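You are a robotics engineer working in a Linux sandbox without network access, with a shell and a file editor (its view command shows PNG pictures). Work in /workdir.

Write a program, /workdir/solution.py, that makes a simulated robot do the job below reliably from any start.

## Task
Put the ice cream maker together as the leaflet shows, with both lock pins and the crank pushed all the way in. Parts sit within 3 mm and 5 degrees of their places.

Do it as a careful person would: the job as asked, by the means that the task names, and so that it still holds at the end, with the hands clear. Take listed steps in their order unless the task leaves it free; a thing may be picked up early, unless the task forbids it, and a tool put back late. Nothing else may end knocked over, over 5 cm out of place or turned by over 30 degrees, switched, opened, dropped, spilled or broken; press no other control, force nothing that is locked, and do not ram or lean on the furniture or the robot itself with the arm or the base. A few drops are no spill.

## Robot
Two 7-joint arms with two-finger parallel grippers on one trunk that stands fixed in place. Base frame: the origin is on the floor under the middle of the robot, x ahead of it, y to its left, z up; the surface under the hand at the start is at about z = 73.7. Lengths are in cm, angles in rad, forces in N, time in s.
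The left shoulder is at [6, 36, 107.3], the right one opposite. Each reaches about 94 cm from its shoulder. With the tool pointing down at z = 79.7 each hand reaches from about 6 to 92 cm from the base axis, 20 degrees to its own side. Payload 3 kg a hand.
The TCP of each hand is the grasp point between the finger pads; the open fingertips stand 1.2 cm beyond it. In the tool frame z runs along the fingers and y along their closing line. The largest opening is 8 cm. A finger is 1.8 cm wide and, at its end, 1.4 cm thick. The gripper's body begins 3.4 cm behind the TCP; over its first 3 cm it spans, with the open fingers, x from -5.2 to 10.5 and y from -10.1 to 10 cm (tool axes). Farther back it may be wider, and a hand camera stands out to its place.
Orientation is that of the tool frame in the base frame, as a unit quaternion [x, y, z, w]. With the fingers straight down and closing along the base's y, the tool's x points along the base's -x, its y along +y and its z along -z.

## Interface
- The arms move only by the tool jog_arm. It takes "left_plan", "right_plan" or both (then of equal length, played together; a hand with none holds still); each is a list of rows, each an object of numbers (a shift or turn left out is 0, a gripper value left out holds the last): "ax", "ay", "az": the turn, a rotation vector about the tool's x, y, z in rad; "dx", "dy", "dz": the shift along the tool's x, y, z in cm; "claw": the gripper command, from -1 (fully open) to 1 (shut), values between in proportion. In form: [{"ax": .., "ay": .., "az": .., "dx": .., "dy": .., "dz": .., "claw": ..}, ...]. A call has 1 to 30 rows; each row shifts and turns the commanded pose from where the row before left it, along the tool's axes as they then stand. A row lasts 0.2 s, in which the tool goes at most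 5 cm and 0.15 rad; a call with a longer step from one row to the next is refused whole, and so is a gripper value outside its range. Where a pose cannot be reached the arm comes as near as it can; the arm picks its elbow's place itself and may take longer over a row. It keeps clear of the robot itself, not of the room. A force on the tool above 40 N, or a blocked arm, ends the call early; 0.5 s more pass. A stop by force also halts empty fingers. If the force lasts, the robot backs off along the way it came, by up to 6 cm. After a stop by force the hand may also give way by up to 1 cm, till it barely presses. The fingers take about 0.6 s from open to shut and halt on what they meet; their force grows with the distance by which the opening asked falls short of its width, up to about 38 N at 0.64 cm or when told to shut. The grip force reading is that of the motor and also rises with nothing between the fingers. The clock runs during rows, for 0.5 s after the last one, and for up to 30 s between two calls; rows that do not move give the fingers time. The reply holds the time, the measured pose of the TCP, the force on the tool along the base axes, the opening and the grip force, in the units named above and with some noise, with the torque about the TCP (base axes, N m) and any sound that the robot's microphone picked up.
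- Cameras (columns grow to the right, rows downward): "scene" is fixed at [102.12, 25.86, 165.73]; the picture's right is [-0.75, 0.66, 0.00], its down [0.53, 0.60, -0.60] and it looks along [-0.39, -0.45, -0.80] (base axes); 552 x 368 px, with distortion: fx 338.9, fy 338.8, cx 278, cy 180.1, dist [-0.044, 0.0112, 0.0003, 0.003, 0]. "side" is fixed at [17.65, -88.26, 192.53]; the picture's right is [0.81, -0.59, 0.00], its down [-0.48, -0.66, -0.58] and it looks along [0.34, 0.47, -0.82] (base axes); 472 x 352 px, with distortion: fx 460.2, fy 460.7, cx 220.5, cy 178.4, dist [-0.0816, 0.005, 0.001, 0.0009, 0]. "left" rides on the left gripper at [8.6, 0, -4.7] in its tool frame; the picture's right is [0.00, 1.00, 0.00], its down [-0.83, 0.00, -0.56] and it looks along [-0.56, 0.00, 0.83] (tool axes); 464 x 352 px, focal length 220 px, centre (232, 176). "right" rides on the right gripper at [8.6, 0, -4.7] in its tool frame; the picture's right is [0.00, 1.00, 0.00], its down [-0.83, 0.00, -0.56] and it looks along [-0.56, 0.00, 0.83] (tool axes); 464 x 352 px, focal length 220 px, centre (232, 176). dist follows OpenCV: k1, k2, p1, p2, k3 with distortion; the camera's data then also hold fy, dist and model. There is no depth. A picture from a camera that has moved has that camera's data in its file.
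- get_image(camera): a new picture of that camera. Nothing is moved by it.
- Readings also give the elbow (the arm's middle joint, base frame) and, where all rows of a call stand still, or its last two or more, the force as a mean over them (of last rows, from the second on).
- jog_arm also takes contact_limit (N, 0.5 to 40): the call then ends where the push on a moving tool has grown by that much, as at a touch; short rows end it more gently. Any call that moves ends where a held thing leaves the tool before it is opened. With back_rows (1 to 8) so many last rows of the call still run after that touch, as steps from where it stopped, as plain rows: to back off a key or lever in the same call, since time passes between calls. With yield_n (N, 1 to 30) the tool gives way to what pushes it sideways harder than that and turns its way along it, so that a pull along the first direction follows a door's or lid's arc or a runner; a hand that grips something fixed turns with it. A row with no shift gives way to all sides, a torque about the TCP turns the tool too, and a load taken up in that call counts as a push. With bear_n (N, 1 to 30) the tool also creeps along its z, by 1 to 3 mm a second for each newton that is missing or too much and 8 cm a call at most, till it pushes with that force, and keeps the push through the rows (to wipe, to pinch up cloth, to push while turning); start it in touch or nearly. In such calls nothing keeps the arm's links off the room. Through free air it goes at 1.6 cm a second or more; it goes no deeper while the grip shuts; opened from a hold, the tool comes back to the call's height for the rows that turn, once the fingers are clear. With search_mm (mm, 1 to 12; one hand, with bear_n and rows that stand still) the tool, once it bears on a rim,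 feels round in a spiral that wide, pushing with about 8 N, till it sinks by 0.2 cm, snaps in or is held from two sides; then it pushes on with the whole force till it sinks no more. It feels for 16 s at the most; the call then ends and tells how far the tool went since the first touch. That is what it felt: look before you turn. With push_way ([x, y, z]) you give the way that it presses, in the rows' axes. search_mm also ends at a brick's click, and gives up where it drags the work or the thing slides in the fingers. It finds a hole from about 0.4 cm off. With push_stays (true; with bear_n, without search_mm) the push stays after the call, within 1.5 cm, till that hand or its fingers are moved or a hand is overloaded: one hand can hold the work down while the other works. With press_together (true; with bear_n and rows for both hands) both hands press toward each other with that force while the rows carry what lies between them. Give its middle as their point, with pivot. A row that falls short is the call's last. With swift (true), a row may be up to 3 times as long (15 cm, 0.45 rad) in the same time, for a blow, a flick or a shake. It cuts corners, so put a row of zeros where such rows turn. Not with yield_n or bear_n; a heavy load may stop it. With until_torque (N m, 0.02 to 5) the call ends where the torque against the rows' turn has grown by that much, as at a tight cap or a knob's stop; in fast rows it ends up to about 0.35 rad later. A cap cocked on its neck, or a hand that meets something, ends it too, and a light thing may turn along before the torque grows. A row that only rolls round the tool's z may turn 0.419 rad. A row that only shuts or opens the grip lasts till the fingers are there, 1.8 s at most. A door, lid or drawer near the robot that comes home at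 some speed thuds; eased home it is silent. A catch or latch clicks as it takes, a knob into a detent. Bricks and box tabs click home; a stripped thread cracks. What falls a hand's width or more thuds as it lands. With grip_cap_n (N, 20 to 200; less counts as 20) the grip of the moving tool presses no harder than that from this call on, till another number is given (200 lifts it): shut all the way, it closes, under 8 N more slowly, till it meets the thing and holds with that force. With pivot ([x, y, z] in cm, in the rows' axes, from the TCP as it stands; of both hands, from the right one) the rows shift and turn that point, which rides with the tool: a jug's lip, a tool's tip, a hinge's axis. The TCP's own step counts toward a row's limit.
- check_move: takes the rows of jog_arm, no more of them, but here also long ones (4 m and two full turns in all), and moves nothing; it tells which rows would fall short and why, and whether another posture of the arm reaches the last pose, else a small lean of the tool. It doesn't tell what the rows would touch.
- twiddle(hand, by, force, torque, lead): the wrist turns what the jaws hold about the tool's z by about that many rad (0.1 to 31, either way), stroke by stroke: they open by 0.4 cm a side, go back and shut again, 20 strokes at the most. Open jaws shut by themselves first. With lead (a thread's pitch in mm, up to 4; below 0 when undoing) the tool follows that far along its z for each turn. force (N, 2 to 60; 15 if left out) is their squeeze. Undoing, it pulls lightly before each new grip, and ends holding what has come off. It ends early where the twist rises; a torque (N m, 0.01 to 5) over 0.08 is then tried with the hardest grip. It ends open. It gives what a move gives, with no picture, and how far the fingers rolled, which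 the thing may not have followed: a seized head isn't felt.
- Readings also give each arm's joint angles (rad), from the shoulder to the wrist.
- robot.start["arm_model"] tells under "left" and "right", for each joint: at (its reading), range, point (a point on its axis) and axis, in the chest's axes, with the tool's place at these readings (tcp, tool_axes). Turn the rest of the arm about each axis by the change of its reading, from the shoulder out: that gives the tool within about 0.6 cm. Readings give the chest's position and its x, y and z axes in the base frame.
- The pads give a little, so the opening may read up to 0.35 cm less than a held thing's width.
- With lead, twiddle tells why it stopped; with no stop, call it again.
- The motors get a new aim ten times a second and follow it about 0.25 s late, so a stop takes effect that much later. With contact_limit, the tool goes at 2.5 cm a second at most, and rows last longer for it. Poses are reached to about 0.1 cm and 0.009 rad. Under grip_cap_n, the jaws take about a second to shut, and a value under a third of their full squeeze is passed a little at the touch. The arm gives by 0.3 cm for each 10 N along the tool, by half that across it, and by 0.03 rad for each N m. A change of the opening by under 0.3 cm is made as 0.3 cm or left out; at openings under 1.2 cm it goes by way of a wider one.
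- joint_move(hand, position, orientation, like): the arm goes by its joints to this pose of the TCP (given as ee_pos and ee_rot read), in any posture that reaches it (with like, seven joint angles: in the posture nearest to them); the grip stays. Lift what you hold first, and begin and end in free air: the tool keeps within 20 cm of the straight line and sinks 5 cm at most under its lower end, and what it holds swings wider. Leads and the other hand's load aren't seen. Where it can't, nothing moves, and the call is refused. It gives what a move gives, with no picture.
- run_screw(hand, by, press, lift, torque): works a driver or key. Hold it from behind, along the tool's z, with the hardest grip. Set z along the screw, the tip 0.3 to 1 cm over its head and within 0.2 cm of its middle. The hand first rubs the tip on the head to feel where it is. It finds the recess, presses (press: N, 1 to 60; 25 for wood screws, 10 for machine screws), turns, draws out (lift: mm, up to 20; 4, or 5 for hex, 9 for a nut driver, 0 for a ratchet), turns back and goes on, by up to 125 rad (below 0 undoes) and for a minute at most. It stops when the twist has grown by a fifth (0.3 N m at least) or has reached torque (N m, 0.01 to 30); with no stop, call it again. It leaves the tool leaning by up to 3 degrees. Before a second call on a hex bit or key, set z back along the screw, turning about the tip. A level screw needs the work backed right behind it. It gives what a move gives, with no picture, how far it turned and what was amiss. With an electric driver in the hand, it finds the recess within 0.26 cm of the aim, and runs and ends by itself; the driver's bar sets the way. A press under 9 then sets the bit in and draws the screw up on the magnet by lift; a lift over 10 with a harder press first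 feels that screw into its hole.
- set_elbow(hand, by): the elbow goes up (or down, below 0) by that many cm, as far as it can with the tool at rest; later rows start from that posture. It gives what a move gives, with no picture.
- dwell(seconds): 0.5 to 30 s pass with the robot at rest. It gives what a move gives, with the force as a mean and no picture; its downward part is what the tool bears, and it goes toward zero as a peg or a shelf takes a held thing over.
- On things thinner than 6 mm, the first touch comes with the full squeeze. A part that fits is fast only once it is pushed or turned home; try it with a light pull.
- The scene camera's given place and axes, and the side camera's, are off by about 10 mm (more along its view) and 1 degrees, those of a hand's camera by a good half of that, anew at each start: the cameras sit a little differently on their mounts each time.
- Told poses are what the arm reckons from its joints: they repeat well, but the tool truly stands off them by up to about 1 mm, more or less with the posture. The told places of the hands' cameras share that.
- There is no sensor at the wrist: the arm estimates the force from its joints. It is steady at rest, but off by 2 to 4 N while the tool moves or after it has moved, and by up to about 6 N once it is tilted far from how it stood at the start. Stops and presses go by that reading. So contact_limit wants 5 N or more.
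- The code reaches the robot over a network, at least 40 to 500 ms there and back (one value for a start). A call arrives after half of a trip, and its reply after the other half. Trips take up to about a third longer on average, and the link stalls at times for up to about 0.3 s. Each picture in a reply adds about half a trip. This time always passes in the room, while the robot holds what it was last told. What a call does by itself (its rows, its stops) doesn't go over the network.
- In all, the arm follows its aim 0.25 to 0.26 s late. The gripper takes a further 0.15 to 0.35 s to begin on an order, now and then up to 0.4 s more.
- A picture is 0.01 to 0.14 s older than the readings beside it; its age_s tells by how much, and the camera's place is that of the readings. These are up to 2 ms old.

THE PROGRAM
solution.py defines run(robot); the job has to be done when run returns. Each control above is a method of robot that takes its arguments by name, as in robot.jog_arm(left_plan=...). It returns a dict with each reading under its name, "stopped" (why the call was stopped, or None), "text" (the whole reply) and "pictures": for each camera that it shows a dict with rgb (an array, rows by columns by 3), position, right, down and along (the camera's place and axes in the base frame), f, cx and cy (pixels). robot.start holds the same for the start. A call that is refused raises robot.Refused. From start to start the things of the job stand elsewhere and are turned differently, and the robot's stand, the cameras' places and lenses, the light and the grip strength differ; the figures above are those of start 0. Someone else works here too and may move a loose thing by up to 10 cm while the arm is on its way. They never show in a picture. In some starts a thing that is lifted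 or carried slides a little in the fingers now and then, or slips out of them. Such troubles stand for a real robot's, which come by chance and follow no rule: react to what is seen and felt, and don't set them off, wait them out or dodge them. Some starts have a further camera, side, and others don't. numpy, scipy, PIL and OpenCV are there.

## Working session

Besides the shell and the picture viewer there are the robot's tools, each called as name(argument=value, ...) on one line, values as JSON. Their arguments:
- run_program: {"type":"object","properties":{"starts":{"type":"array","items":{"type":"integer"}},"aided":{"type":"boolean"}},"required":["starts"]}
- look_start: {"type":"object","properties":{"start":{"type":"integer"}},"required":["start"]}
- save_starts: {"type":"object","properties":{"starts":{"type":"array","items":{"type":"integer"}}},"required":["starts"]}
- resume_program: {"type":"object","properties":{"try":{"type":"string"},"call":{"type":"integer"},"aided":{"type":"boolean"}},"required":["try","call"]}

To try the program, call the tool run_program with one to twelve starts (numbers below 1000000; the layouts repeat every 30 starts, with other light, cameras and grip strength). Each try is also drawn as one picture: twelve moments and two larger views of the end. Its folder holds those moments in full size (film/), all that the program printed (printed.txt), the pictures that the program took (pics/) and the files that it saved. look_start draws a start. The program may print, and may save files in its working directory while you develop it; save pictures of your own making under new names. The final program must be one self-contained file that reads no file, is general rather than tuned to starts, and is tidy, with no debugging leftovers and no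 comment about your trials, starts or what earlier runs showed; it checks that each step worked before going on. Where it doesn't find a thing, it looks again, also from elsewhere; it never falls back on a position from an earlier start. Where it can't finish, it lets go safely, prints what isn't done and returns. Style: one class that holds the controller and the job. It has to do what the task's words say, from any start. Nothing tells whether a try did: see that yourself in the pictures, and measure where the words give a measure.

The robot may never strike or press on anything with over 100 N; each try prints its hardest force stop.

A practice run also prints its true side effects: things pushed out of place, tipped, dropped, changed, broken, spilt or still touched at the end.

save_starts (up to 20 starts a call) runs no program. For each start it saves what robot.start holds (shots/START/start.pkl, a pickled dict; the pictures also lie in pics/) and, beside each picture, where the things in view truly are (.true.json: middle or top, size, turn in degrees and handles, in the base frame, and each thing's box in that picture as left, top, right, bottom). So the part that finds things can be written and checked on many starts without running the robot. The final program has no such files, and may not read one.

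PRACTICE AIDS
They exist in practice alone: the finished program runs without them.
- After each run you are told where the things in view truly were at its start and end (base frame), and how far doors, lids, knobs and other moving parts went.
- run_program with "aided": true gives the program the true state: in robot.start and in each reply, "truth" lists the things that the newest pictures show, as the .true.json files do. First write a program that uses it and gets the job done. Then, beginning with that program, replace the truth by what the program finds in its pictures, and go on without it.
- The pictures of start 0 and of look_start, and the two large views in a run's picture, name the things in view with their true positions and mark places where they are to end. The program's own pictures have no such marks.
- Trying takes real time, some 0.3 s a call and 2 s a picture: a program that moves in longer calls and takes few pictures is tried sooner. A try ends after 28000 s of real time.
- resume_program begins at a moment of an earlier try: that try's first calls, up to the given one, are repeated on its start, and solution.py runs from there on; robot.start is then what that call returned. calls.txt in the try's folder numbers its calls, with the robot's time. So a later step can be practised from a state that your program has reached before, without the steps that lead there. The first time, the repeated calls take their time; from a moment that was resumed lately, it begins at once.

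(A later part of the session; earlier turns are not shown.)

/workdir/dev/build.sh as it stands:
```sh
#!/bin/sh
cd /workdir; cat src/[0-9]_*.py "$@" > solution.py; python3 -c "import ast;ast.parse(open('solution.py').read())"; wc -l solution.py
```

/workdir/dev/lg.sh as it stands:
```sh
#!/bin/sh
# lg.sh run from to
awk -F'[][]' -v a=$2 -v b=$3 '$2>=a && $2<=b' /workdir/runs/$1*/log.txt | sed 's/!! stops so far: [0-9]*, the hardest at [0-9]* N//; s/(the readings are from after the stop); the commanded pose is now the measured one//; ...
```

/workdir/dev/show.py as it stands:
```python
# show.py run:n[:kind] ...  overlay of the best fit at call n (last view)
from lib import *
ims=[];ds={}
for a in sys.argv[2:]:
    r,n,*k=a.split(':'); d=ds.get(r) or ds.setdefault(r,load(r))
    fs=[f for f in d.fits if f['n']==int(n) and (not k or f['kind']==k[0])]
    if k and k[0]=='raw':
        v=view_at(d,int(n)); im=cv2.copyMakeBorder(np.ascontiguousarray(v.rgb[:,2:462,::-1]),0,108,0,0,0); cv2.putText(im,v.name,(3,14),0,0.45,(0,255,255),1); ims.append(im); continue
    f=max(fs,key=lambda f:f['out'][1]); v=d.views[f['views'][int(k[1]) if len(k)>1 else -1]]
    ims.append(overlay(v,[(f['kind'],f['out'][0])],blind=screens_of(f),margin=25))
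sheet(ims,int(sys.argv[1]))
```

run_program(starts=[1020,1021,1022,1023,1024,1025], aided=false)

```text
start 1020: the program ran to its end; ended at 864 s after 428 calls; force stops 0; side effects: none; picture: runs/081_start1020/film.png
truly, at the start (base frame, cm): ice cream tub middle [75.4, -29.1, 80.9], turned -2.0 degrees; cream can middle [75.6, 16.8, 79.3], turned 10.0 degrees; dasher middle [67.9, 4.5, 81.0], turned -121.0 degrees; can cover middle [88.8, 5.6, 75.1], turned 10.0 degrees; drive gear middle [80.3, -3.0, 74.5], turned -121.0 degrees; gear frame middle [70.5, -55.3, 76.8], turned -88.0 degrees; lock pin middle [53.1, -47.4, 74.7], turned -88.0 degrees; lock pin middle [53.3, -53.4, 74.7], turned -88.0 degrees; hand crank middle [58.3, -58.0, 74.9], turned -88.0 degrees; gear tray middle [62.1, -55.6, 74.0], turned -88.0 degrees; can tray middle [77.7, 6.2, 74.7], turned -121.0 degrees
truly, at the end (base frame, cm): ice cream tub middle [59.2, -14.8, 80.9], turned -28.0 degrees; cream can middle [59.2, -14.7, 79.9], turned 11.0 degrees; dasher middle [59.2, -14.7, 82.0], turned -119.0 degrees; can cover middle [59.3, -14.7, 85.7], turned 11.0 degrees; drive gear middle [59.2, -14.8, 87.6], turned -180.0 degrees; gear frame middle [59.1, -14.7, 89.0], turned -28.0 degrees; lock pin middle [65.8, -19.4, 87.3], turned -29.0 degrees; lock pin middle [51.6, -11.6, 87.3], turned -28.0 degrees; hand crank middle [67.4, -19.2, 86.5], turned -28.0 degrees

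start 1021: the program ran to its end; ended at 1419 s after 746 calls; force stops 0; side effects: none; picture: runs/081_start1021/film.png
truly, at the start (base frame, cm): ice cream tub middle [81.3, 16.5, 82.1], turned -102.0 degrees; cream can middle [61.5, 46.9, 80.5], turned -76.0 degrees; dasher middle [64.1, 34.6, 82.2], turned -76.0 degrees; can cover middle [73.0, 50.0, 76.4], turned 125.0 degrees; drive gear middle [78.1, 38.2, 75.7], turned -76.0 degrees; gear frame middle [90.8, -12.4, 78.0], turned -71.0 degrees; lock pin middle [71.8, -9.9, 75.9], turned -71.0 degrees; lock pin middle [73.7, -15.6, 75.9], turned -71.0 degrees; hand crank middle [79.8, -18.6, 76.1], turned -71.0 degrees; can tray middle [69.8, 42.8, 75.9], turned -76.0 degrees; gear tray middle [82.7, -15.2, 75.3], turned -71.0 degrees
truly, at the end (base frame, cm): ice cream tub middle [67.4, 11.8, 82.1], turned -52.0 degrees; cream can middle [67.5, 11.8, 81.1], turned -94.0 degrees; dasher middle [67.5, 11.8, 83.2], turned 130.0 degrees; can cover middle [67.5, 11.8, 87.0], turned 70.0 degrees; drive gear middle [67.5, 11.7, 88.8], turned -97.0 degrees; gear frame middle [67.4, 11.8, 90.2], turned -52.0 degrees; lock pin middle [61.7, 17.5, 88.5], turned -49.0 degrees; lock pin middle [71.7, 4.9, 88.5], turned -54.0 degrees; hand crank middle [80.6, -18.7, 76.1], turned -76.0 degrees
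dasher: the dasher slipped out of the fingers
dasher: no hand could get at the dasher
crank: the fingers met something on the way to the crank
Stopped: the crank could not be fitted. Not done: crank

start 1022: the program ran to its end; ended at 895 s after 426 calls; force stops 0; side effects: none; picture: runs/081_start1022/film.png
truly, at the start (base frame, cm): ice cream tub middle [76.1, -14.1, 80.9], turned -180.0 degrees; cream can middle [72.7, 19.9, 79.3], turned 171.0 degrees; dasher middle [72.0, 8.3, 81.0], turned -108.0 degrees; can cover middle [89.5, 15.3, 75.2], turned -108.0 degrees; drive gear middle [85.8, 3.9, 74.5], turned -108.0 degrees; gear frame middle [73.7, -48.9, 76.8], turned 63.0 degrees; lock pin middle [57.6, -34.0, 74.7], turned -104.0 degrees; lock pin middle [56.2, -39.8, 74.7], turned -104.0 degrees; hand crank middle [59.7, -45.6, 74.9], turned -104.0 degrees; gear tray middle [64.0, -44.3, 74.1], turned -104.0 degrees
truly, at the end (base frame, cm): ice cream tub middle [63.1, -7.9, 80.9], turned -32.0 degrees; cream can middle [63.1, -7.9, 79.9], turned -158.0 degrees; dasher middle [63.1, -7.9, 82.0], turned -122.0 degrees; can cover middle [63.1, -8.0, 85.8], turned 131.0 degrees; drive gear middle [63.2, -8.0, 87.6], turned -78.0 degrees; gear frame middle [63.1, -7.9, 89.0], turned -32.0 degrees; lock pin middle [55.7, -4.4, 87.3], turned -32.0 degrees; lock pin middle [69.5, -12.9, 87.3], turned -32.0 degrees; hand crank middle [71.1, -12.9, 86.6], turned -32.0 degrees

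start 1023: the program ran to its end; ended at 871 s after 467 calls; force stops 0; side effects: none; picture: runs/081_start1023/film.png
truly, at the start (base frame, cm): ice cream tub middle [79.1, -10.1, 81.0], turned 63.0 degrees; cream can middle [77.7, 28.5, 79.4], turned -97.0 degrees; dasher middle [75.6, 16.2, 81.1], turned -97.0 degrees; can cover middle [88.2, 25.0, 75.2], turned 173.0 degrees; drive gear middle [90.0, 14.4, 74.6], turned -97.0 degrees; gear frame middle [76.6, -48.9, 76.6], turned 94.0 degrees; lock pin middle [64.4, -27.2, 74.8], turned -104.0 degrees; lock pin middle [62.9, -33.1, 74.8], turned -104.0 degrees; hand crank middle [66.5, -38.9, 75.0], turned -104.0 degrees; gear tray middle [70.8, -37.6, 74.1], turned -104.0 degrees; can tray middle [83.9, 21.7, 74.8], turned -97.0 degrees
truly, at the end (base frame, cm): ice cream tub middle [67.9, -1.6, 81.0], turned -42.0 degrees; cream can middle [67.9, -1.6, 80.0], turned -41.0 degrees; dasher middle [67.9, -1.6, 82.1], turned -132.0 degrees; can cover middle [67.9, -1.7, 85.8], turned 161.0 degrees; drive gear middle [67.8, -1.7, 87.7], turned -53.0 degrees; gear frame middle [67.9, -1.6, 89.1], turned -42.0 degrees; lock pin middle [61.1, -24.3, 74.8], turned -82.0 degrees; lock pin middle [59.4, -32.9, 74.8], turned -102.0 degrees; hand crank middle [62.8, -38.9, 75.0], turned -105.0 degrees
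can: the tub is no longer where it was
can: the can slipped out of the fingers
pin 1: the pin 1 slipped out of the fingers
pin 1: no hand could get at the pin 1
pin 1: no hand could get at the pin 1
pin 1: the fingers met something on the way to the pin 1
pin 1: no hand could get at the pin 1
pin 1: no hand could get at the pin 1
pin 1: no hand could get at the pin 1
pin 1: no hand could get at the pin 1
pin 1: no hand could get at the pin 1
pin 1: no hand could get at the pin 1
Stopped: the pin 1 could not be fitted. Not done: pin 1, pin 2, crank

start 1024: the program ran to its end; ended at 851 s after 436 calls; force stops 0; side effects: none; picture: runs/081_start1024/film.png
truly, at the start (base frame, cm): ice cream tub middle [81.5, 12.7, 81.6], turned -9.0 degrees; cream can middle [70.2, 49.4, 80.0], turned 122.0 degrees; dasher middle [70.0, 38.2, 81.7], turned -106.0 degrees; can cover middle [82.8, 46.7, 75.9], turned 65.0 degrees; drive gear middle [84.0, 34.2, 75.2], turned -106.0 degrees; gear frame middle [86.0, -21.6, 77.5], turned -116.0 degrees; lock pin middle [69.1, -7.6, 75.4], turned -97.0 degrees; lock pin middle [68.4, -13.6, 75.4], turned -97.0 degrees; hand crank middle [72.7, -18.9, 75.6], turned -97.0 degrees; gear tray middle [76.8, -17.1, 74.8], turned -97.0 degrees; can tray middle [79.0, 42.4, 75.5], turned -106.0 degrees
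truly, at the end (base frame, cm): ice cream tub middle [66.2, 13.9, 81.6], turned -46.0 degrees; cream can middle [66.2, 13.9, 80.6], turned 138.0 degrees; dasher middle [66.2, 13.9, 82.7], turned -136.0 degrees; can cover middle [66.3, 13.9, 86.5], turned 19.0 degrees; drive gear middle [66.2, 13.8, 88.3], turned -151.0 degrees; gear frame middle [66.3, 13.9, 89.7], turned -46.0 degrees; lock pin middle [71.3, 7.5, 88.0], turned -46.0 degrees; lock pin middle [60.0, 19.0, 88.0], turned -45.0 degrees; hand crank middle [73.0, 7.1, 87.4], turned -46.0 degrees
frame: the frame slipped out of the fingers

start 1025: the program ran to its end; ended at 908 s after 443 calls; force stops 0; side effects: none; picture: runs/081_start1025/film.png
truly, at the start (base frame, cm): ice cream tub middle [70.5, 29.1, 80.9], turned -88.0 degrees; cream can middle [47.6, 65.5, 79.3], turned -23.0 degrees; dasher middle [53.3, 52.9, 81.0], turned -77.0 degrees; can cover middle [64.0, 68.2, 75.2], turned 102.0 degrees; drive gear middle [67.4, 56.1, 74.5], turned -77.0 degrees; gear frame middle [82.8, 0.9, 76.8], turned -85.0 degrees; lock pin middle [64.9, 7.7, 74.7], turned -85.0 degrees; lock pin middle [65.5, 1.8, 74.7], turned -85.0 degrees; hand crank middle [70.7, -2.6, 74.9], turned -85.0 degrees; gear tray middle [74.3, 0.1, 74.1], turned -85.0 degrees; can tray middle [59.2, 60.9, 74.8], turned -77.0 degrees
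truly, at the end (base frame, cm): ice cream tub middle [58.1, 27.6, 80.9], turned -51.0 degrees; cream can middle [58.1, 27.7, 79.9], turned -73.0 degrees; dasher middle [58.1, 27.6, 82.0], turned -51.0 degrees; can cover middle [58.2, 27.6, 85.8], turned 141.0 degrees; drive gear middle [58.1, 27.6, 87.6], turned -69.0 degrees; gear frame middle [58.1, 27.7, 89.0], turned -51.0 degrees; lock pin middle [62.5, 20.8, 87.3], turned -51.0 degrees; lock pin middle [52.3, 33.4, 87.3], turned -51.0 degrees; hand crank middle [64.1, 20.4, 86.7], turned -51.0 degrees
```

View /workdir/runs/080_start1014/film.png

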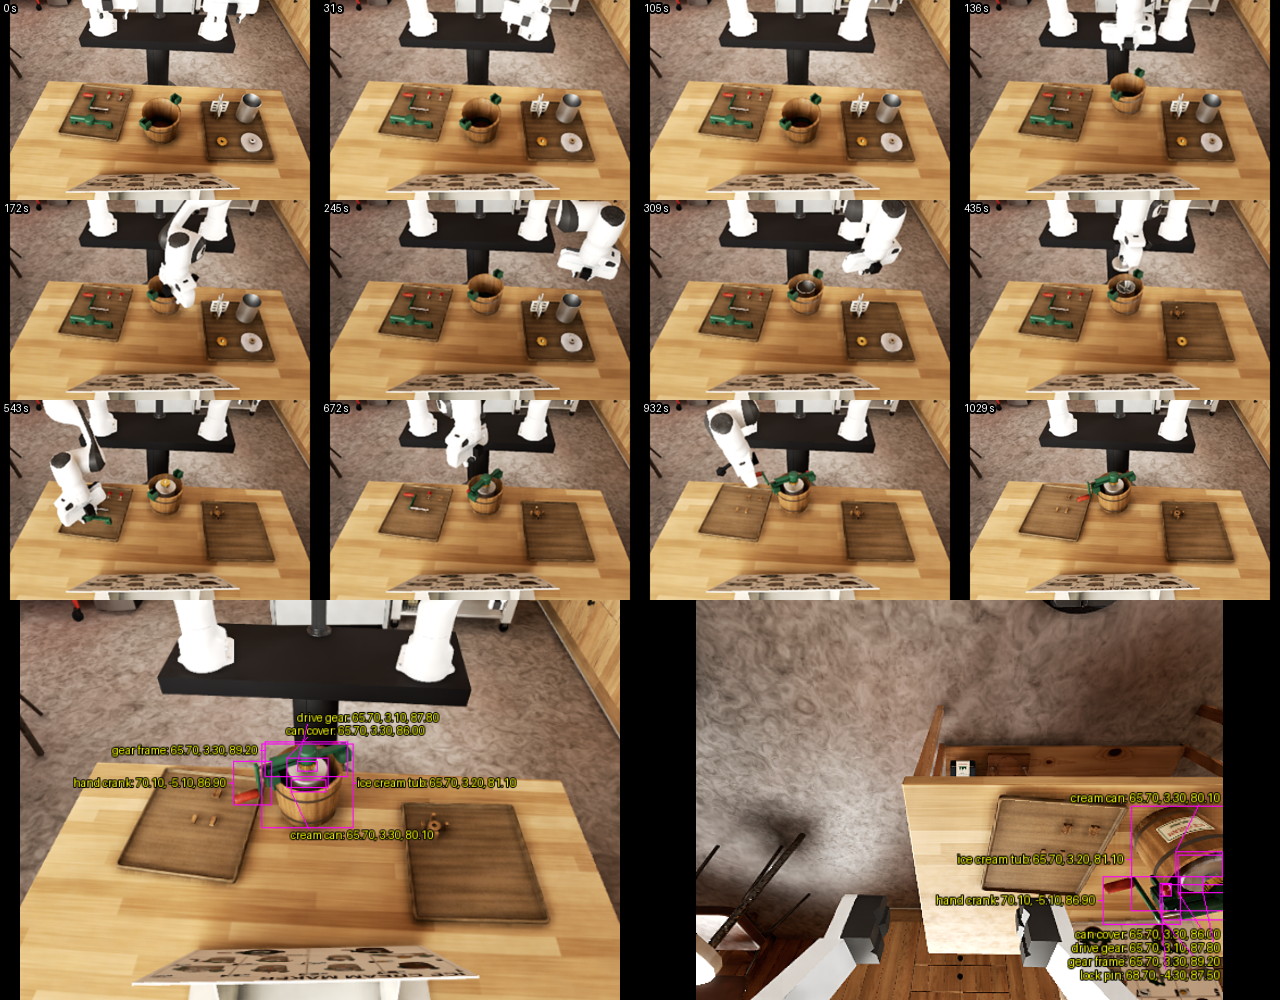

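```bash
cd /workdir && sh dev/build.sh dev/hooks.py
```

```text
1730 solution.py
```

run_program(starts=[1021,1023], aided=true)

```text
start 1021: the program ran to its end; ended at 1148 s after 571 calls; force stops 0; side effects: none; picture: runs/082_start1021/film.png
truly, at the start (base frame, cm): ice cream tub middle [81.3, 16.5, 82.1], turned -102.0 degrees; cream can middle [61.5, 46.9, 80.5], turned -76.0 degrees; dasher middle [64.1, 34.6, 82.2], turned -76.0 degrees; can cover middle [73.0, 50.0, 76.4], turned 125.0 degrees; drive gear middle [78.1, 38.2, 75.7], turned -76.0 degrees; gear frame middle [90.8, -12.4, 78.0], turned -71.0 degrees; lock pin middle [71.8, -9.9, 75.9], turned -71.0 degrees; lock pin middle [73.7, -15.6, 75.9], turned -71.0 degrees; hand crank middle [79.8, -18.6, 76.1], turned -71.0 degrees; can tray middle [69.8, 42.8, 75.9], turned -76.0 degrees; gear tray middle [82.7, -15.2, 75.3], turned -71.0 degrees
truly, at the end (base frame, cm): ice cream tub middle [66.9, 10.6, 82.1], turned -52.0 degrees; cream can middle [66.8, 10.5, 81.1], turned -95.0 degrees; dasher middle [66.8, 10.5, 83.2], turned -143.0 degrees; can cover middle [66.8, 10.5, 87.0], turned 99.0 degrees; drive gear middle [66.9, 10.5, 88.8], turned -157.0 degrees; gear frame middle [66.9, 10.7, 90.2], turned -52.0 degrees; lock pin middle [71.1, 3.7, 88.5], turned -52.0 degrees; lock pin middle [61.2, 16.5, 88.5], turned -52.0 degrees; hand crank middle [72.7, 3.2, 87.8], turned -52.0 degrees
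[381] crank: the fingers met something on the way to the crank
END can [0. -0.1 -1. ] 0; das [0. -0.1 1.1] 0; cov [0. -0.1 4.9] 0; gea [0.1 -0.1 6.7] 0; fra [-0.1 0.1 8.1] 0; pin [8. -0.9 6.4] 15; pin [-8.2 -0.9 6.4] 10; cra [9.4 0. 5.7] 90
cpu 213 pics 148 done 8 MB 403

start 1023: the program ran to its end; ended at 889 s after 456 calls; force stops 0; side effects: none; picture: runs/082_start1023/film.png
truly, at the start (base frame, cm): ice cream tub middle [79.1, -10.1, 81.0], turned 63.0 degrees; cream can middle [77.7, 28.5, 79.4], turned -97.0 degrees; dasher middle [75.6, 16.2, 81.1], turned -97.0 degrees; can cover middle [88.2, 25.0, 75.2], turned 173.0 degrees; drive gear middle [90.0, 14.4, 74.6], turned -97.0 degrees; gear frame middle [76.6, -48.9, 76.6], turned 94.0 degrees; lock pin middle [64.4, -27.2, 74.8], turned -104.0 degrees; lock pin middle [62.9, -33.1, 74.8], turned -104.0 degrees; hand crank middle [66.5, -38.9, 75.0], turned -104.0 degrees; gear tray middle [70.8, -37.6, 74.1], turned -104.0 degrees; can tray middle [83.9, 21.7, 74.8], turned -97.0 degrees
truly, at the end (base frame, cm): ice cream tub middle [68.7, -0.9, 81.0], turned -41.0 degrees; cream can middle [68.8, -0.9, 80.0], turned -77.0 degrees; dasher middle [68.7, -1.0, 82.1], turned -131.0 degrees; can cover middle [68.8, -1.0, 85.8], turned 109.0 degrees; drive gear middle [68.7, -1.0, 87.7], turned -49.0 degrees; gear frame middle [68.7, -0.9, 89.1], turned -41.0 degrees; lock pin middle [74.3, -6.8, 87.4], turned -41.0 degrees; lock pin middle [61.9, 3.7, 87.4], turned -41.0 degrees; hand crank middle [75.9, -7.0, 86.7], turned -40.0 degrees
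[162] cover: the cover slipped out of the fingers
END can [0.1 0.1 -1. ] 0; das [0.1 -0.1 1.1] 0; cov [0.1 -0.  4.8] 0; gea [0.1 -0.1 6.7] 0; fra [-0.  0.  8.1] 0; pin [8.1 -0.8 6.4] 19; pin [-8.1 -1.  6.4] 6; cra [9.4 0.1 5.7] 89
cpu 198 pics 120 done 8 MB 397
```

```bash
cd /workdir && sh dev/lg.sh 082_start1021 366 520 190 | grep -v "look_at\|recover\|travel\|set_fingers\|settle" | head -70
```

```text
[369] refit ok framed tub n=1 v=2 share 0.44 moved 0.24 err [-0.01 -0.06 -0.04] yaw -0.2 tilt 0.0/0
[369] refit ok pin n=7 v=2 share 0.58 moved 0.60 err [ 0.05 -0.06 0.1 ] yaw -1.4 tilt 0.3/11
[369] INSPECT pin 2 True [-0.05 0.12 0.85] [0.05 0.05 0.12]
[369] ATTEMPT crank t=716.2
[373] refit ok crank n=1 v=2 share 0.56 moved 0.15 err [0.02 0.08 0.05] yaw -0.5 tilt 89.5/0
[374] grip crank right [ 0.32 -0.59 -1.75] lean [ 7. -19. 0.] roll -39 strain 0.5
[377] refit ok crank n=1 v=1 share 0.48 moved 0.29 err [0.25 0.17 0.06] yaw 0.6 tilt 89.5/0
[378] . r pick>take_hold>move 6 t 732.4 [ 81.39 -19.86 80.46] F [ 1. -1. -1.] w 2.17 0.0 j 0.3 
[379] refit ok crank n=1 v=1 share 0.29 moved 0.23 err [0.45 0.29 0. ] yaw 0.2 tilt 89.7/0
[381] . r pick>take_hold>creep 15 t 736.5 [ 82.68 -19.23 77.41] F [ 2. -1. 0.] w 2.17 0.1 j 0.3 {'cl': 7} !! stopped in row 12 (right hand): the force on the tool changed by as much as was a
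[381] PRINT crank: the fingers met something on the way to the crank
[389] refit ok framed tub n=1 v=2 share 0.46 moved 0.10 err [ 0.04 -0. -0.12] yaw -0.1 tilt 0.0/0
[389] ATTEMPT crank t=755.0
[393] refit ok crank n=1 v=2 share 0.53 moved 0.32 err [-0. 0.08 0.04] yaw -0.3 tilt 88.8/0
[394] grip crank right [ 3.3 -0.45 -7.5 ] lean [ 1. -1. 0.] roll 55 strain 0.1
[397] refit ok crank n=1 v=1 share 0.58 moved 0.08 err [0.05 0.04 0.05] yaw -0.5 tilt 88.8/0
[398] . r pick>take_hold>move 6 t 771.8 [ 78.14 -24.24 80.43] F [1. 1. 0.] w 3.76 0.1 j 0.8 
[399] refit ok crank n=1 v=1 share 0.52 moved 0.08 err [-0.01 -0.01 0.02] yaw -0.2 tilt 89.0/0
[402] . r pick>take_hold>creep 15 t 777.4 [ 78.19 -24.34 76.45] F [1. 1. 1.] w 3.76 0.0 j 0.7 {'cl': 7} 
[404] . r pick>move 5 t 780.2 [ 78.19 -24.28 79.44] F [-1. 2. -1.] w 1.88 41.5 j 0.7 
[405] . r pick>move 8 t 782.6 [ 78.18 -24.29 97.58] F [-0. 0. -1.] w 1.88 42.0 j 0.9 
[406] held crank n=37 v=1 share 0.42 moved 0.05 err [-0.04 -0.02 -0.05] yaw -0.0 tilt 89.4/0 inhand [-3.34 -7.54 0.46] short 22.54 askew 18
[406] SEAT
[406] SETDOWN
[409] held crank n=9 v=1 share 0.39 moved 0.03 err [-0. -0.07 -0.07] yaw 0.1 tilt 88.3/0 inhand [-3.36 -7.52 0.45] short 22.54 askew 18
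[412] . r set_down>feel 27 t 795.6 [ 78.32 -24.37 76.52] F [ 1. -1. -1.] w 1.88 41.8 j 0.7 {'cl': 7} !! stopped in row 24 (right hand): the force on the tool changed by as much as was asked;
[412] release short 22.73
[414] . r set_down>release>move 5 t 798.3 [ 78.24 -24.5 80.45] F [-0. -1. 0.] w 2.89 0.0 j 0.8 
[419] UNWIND right [-1.004, -0.949, 0.621, 2.574, 0.504, 1.436, -0.682] [-0.14, -0.745, -0.042, 2.602, -0.024, 1.285, -0.161] []
[423] refit ok framed tub n=1 v=2 share 0.47 moved 0.03 err [ 0.05 0.03 -0.13] yaw -0.2 tilt 0.0/0
[423] ATTEMPT crank t=819.2
[427] refit ok crank n=1 v=2 share 0.55 moved 0.16 err [0.02 0.06 0.08] yaw 0.4 tilt 88.8/0
[428] grip crank right [ 3.3 -0.45 -7.5 ] lean [ 1. -1. 0.] roll 55 strain 0.1
[431] refit ok crank n=1 v=1 share 0.55 moved 0.07 err [ 0.07 -0. 0.09] yaw 0.6 tilt 88.8/0
[432] . r pick>take_hold>move 6 t 836.0 [ 78.15 -24.2 80.54] F [1. 1. 0.] w 3.78 0.0 j 0.5 
[433] refit ok crank n=1 v=1 share 0.53 moved 0.09 err [ 0.04 -0.01 0.02] yaw 0.4 tilt 89.2/0
[435] . r pick>take_hold>creep 15 t 840.8 [ 78.15 -24.22 76.45] F [ 0. 1. -1.] w 3.78 0.0 j 0.5 {'cl': 7} 
[437] . r pick>move 5 t 843.6 [ 78.17 -24.23 79.33] F [-0. 1. -3.] w 1.88 42.1 j 0.5 
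[438] . r pick>move 8 t 845.8 [ 78.09 -24.21 97.65] F [ 2. 0. -1.] w 1.88 42.0 j 0.6 
[439] held crank n=30 v=1 share 0.45 moved 0.33 err [ 0.22 0.75 -0.12] yaw -3.2 tilt 92.7/4 inhand [-3.8 -7.89 1.32] short 22.21 askew 23
[439] SEAT
[439] SETDOWN
[442] held crank n=9 v=1 share 0.45 moved 0.07 err [ 0.25 0.89 -0.18] yaw -3.9 tilt 88.8/8 inhand [-3.79 -7.91 1.38] short 22.61 askew 18
[444] . r set_down>feel 27 t 859.0 [ 78.41 -25.13 76.6 ] F [1. 1. 1.] w 1.88 42.4 j 0.4 {'cl': 7} !! stopped in row 27 (right hand): the force on the tool changed by as much as was asked; th
[444] release short 22.71
[446] . r set_down>release>move 5 t 861.9 [ 78.02 -24.93 80.55] F [ 1. 1. -1.] w 2.89 0.0 j 0.5 
[454] refit ok framed tub n=1 v=2 share 0.48 moved 0.02 err [ 0.05 0.03 -0.14] yaw -0.1 tilt 0.0/0
[454] ATTEMPT crank t=881.2
[458] refit ok crank n=1 v=2 share 0.54 moved 0.55 err [-0.14 0.09 0.13] yaw 0.1 tilt 89.7/0
[459] grip crank right [ 3.3 -0.59 -7.5 ] lean [-8. -4. 0.] roll 60 strain 0.2
[462] refit ok crank n=1 v=1 share 0.60 moved 0.19 err [0. 0.02 0.12] yaw -0.6 tilt 89.6/0
[463] . r pick>take_hold>move 6 t 898.4 [ 78.14 -24.53 80.68] F [-0. 1. 1.] w 3.78 0.0 j 0.9 
[464] refit ok crank n=1 v=1 share 0.52 moved 0.10 err [-0.05 -0.06 0.06] yaw -0.1 tilt 89.8/0
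[468] . r pick>take_hold>creep 15 t 904.7 [ 78.49 -25.27 76.53] F [2. 1. 0.] w 3.78 0.1 j 0.9 {'cl': 7} 
[470] . r pick>move 5 t 907.3 [ 78.47 -25.32 79.62] F [-1. -1. -1.] w 1.88 41.9 j 0.9 
[471] . r pick>move 8 t 909.6 [ 78.54 -25.36 97.53] F [ 0. 2. -0.] w 1.88 41.8 j 1.0 
[472] held crank n=37 v=1 share 0.50 moved 0.05 err [ 0. 0.01 -0.06] yaw -0.2 tilt 89.3/0 inhand [-3.9 -7.66 0.11] short 22.63 askew 14
[472] SEAT
[472] SETDOWN
[475] held crank n=9 v=1 share 0.47 moved 0.50 err [ 0.05 0.32 -0.13] yaw -1.3 tilt 91.6/5 inhand [-3.76 -7.7 0.58] short 23.05 askew 15
[479] . r set_down>feel 27 t 923.8 [ 78.5 -25.78 76.57] F [-2. 2. 1.] w 1.88 41.9 j 0.8 {'cl': 7} !! stopped in row 26 (right hand): the force on the tool changed by as much as was asked; th
[479] release short 22.98
[481] . r set_down>release>move 5 t 926.6 [ 78.12 -25.24 80.48] F [ 0. -0. -0.] w 2.89 0.1 j 0.9 
[486] UNWIND right [-2.384, 1.025, 2.447, 2.559, -0.581, 1.497, 0.396] [-0.141, -0.747, -0.033, 2.604, -0.024, 1.281, -0.159] []
[490] refit ok framed tub n=1 v=2 share 0.49 moved 0.04 err [ 0.05 0. -0.12] yaw -0.2 tilt 0.0/0
[490] ATTEMPT crank t=951.0
[494] refit ok crank n=1 v=2 share 0.54 moved 0.27 err [-0.13 0.05 0.15] yaw 0.5 tilt 89.9/0
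[495] grip crank right [ 0.32 -0.59 -1.75] lean [ 10. -18. 0.] roll -31 strain 0.5
[498] refit ok crank n=1 v=1 share 0.49 moved 0.27 err [0.12 0.12 0.16] yaw 1.4 tilt 89.9/0
[499] . r pick>take_hold>move 6 t 965.8 [ 81.35 -21.05 80.55] F [ 0. 0. -1.] w 2.19 0.0 j 0.3 
```

```bash
cd /workdir && head -5 runs/081_start1021/calls.txt | cut -c1-200; ls runs/081_start1021/pics | wc -l; ls runs/081_start1021/pics | tail -4; ls runs/081_start1023/pics | tail -3
```

```text
1 3.0 s jog_arm
2 3.8 s jog_arm
3 5.8 s jog_arm
4 6.0 s get_image
5 9.4 s jog_arm
404
790_right.json
790_right.png
793_right.json
793_right.png
506_right.png
508_right.json
508_right.png
```

```bash
cd /workdir/dev; python3 show.py 3 082_start1021:377:crank 082_start1021:379:crank 082_start1021:379:raw
```

```text
(no output)
```

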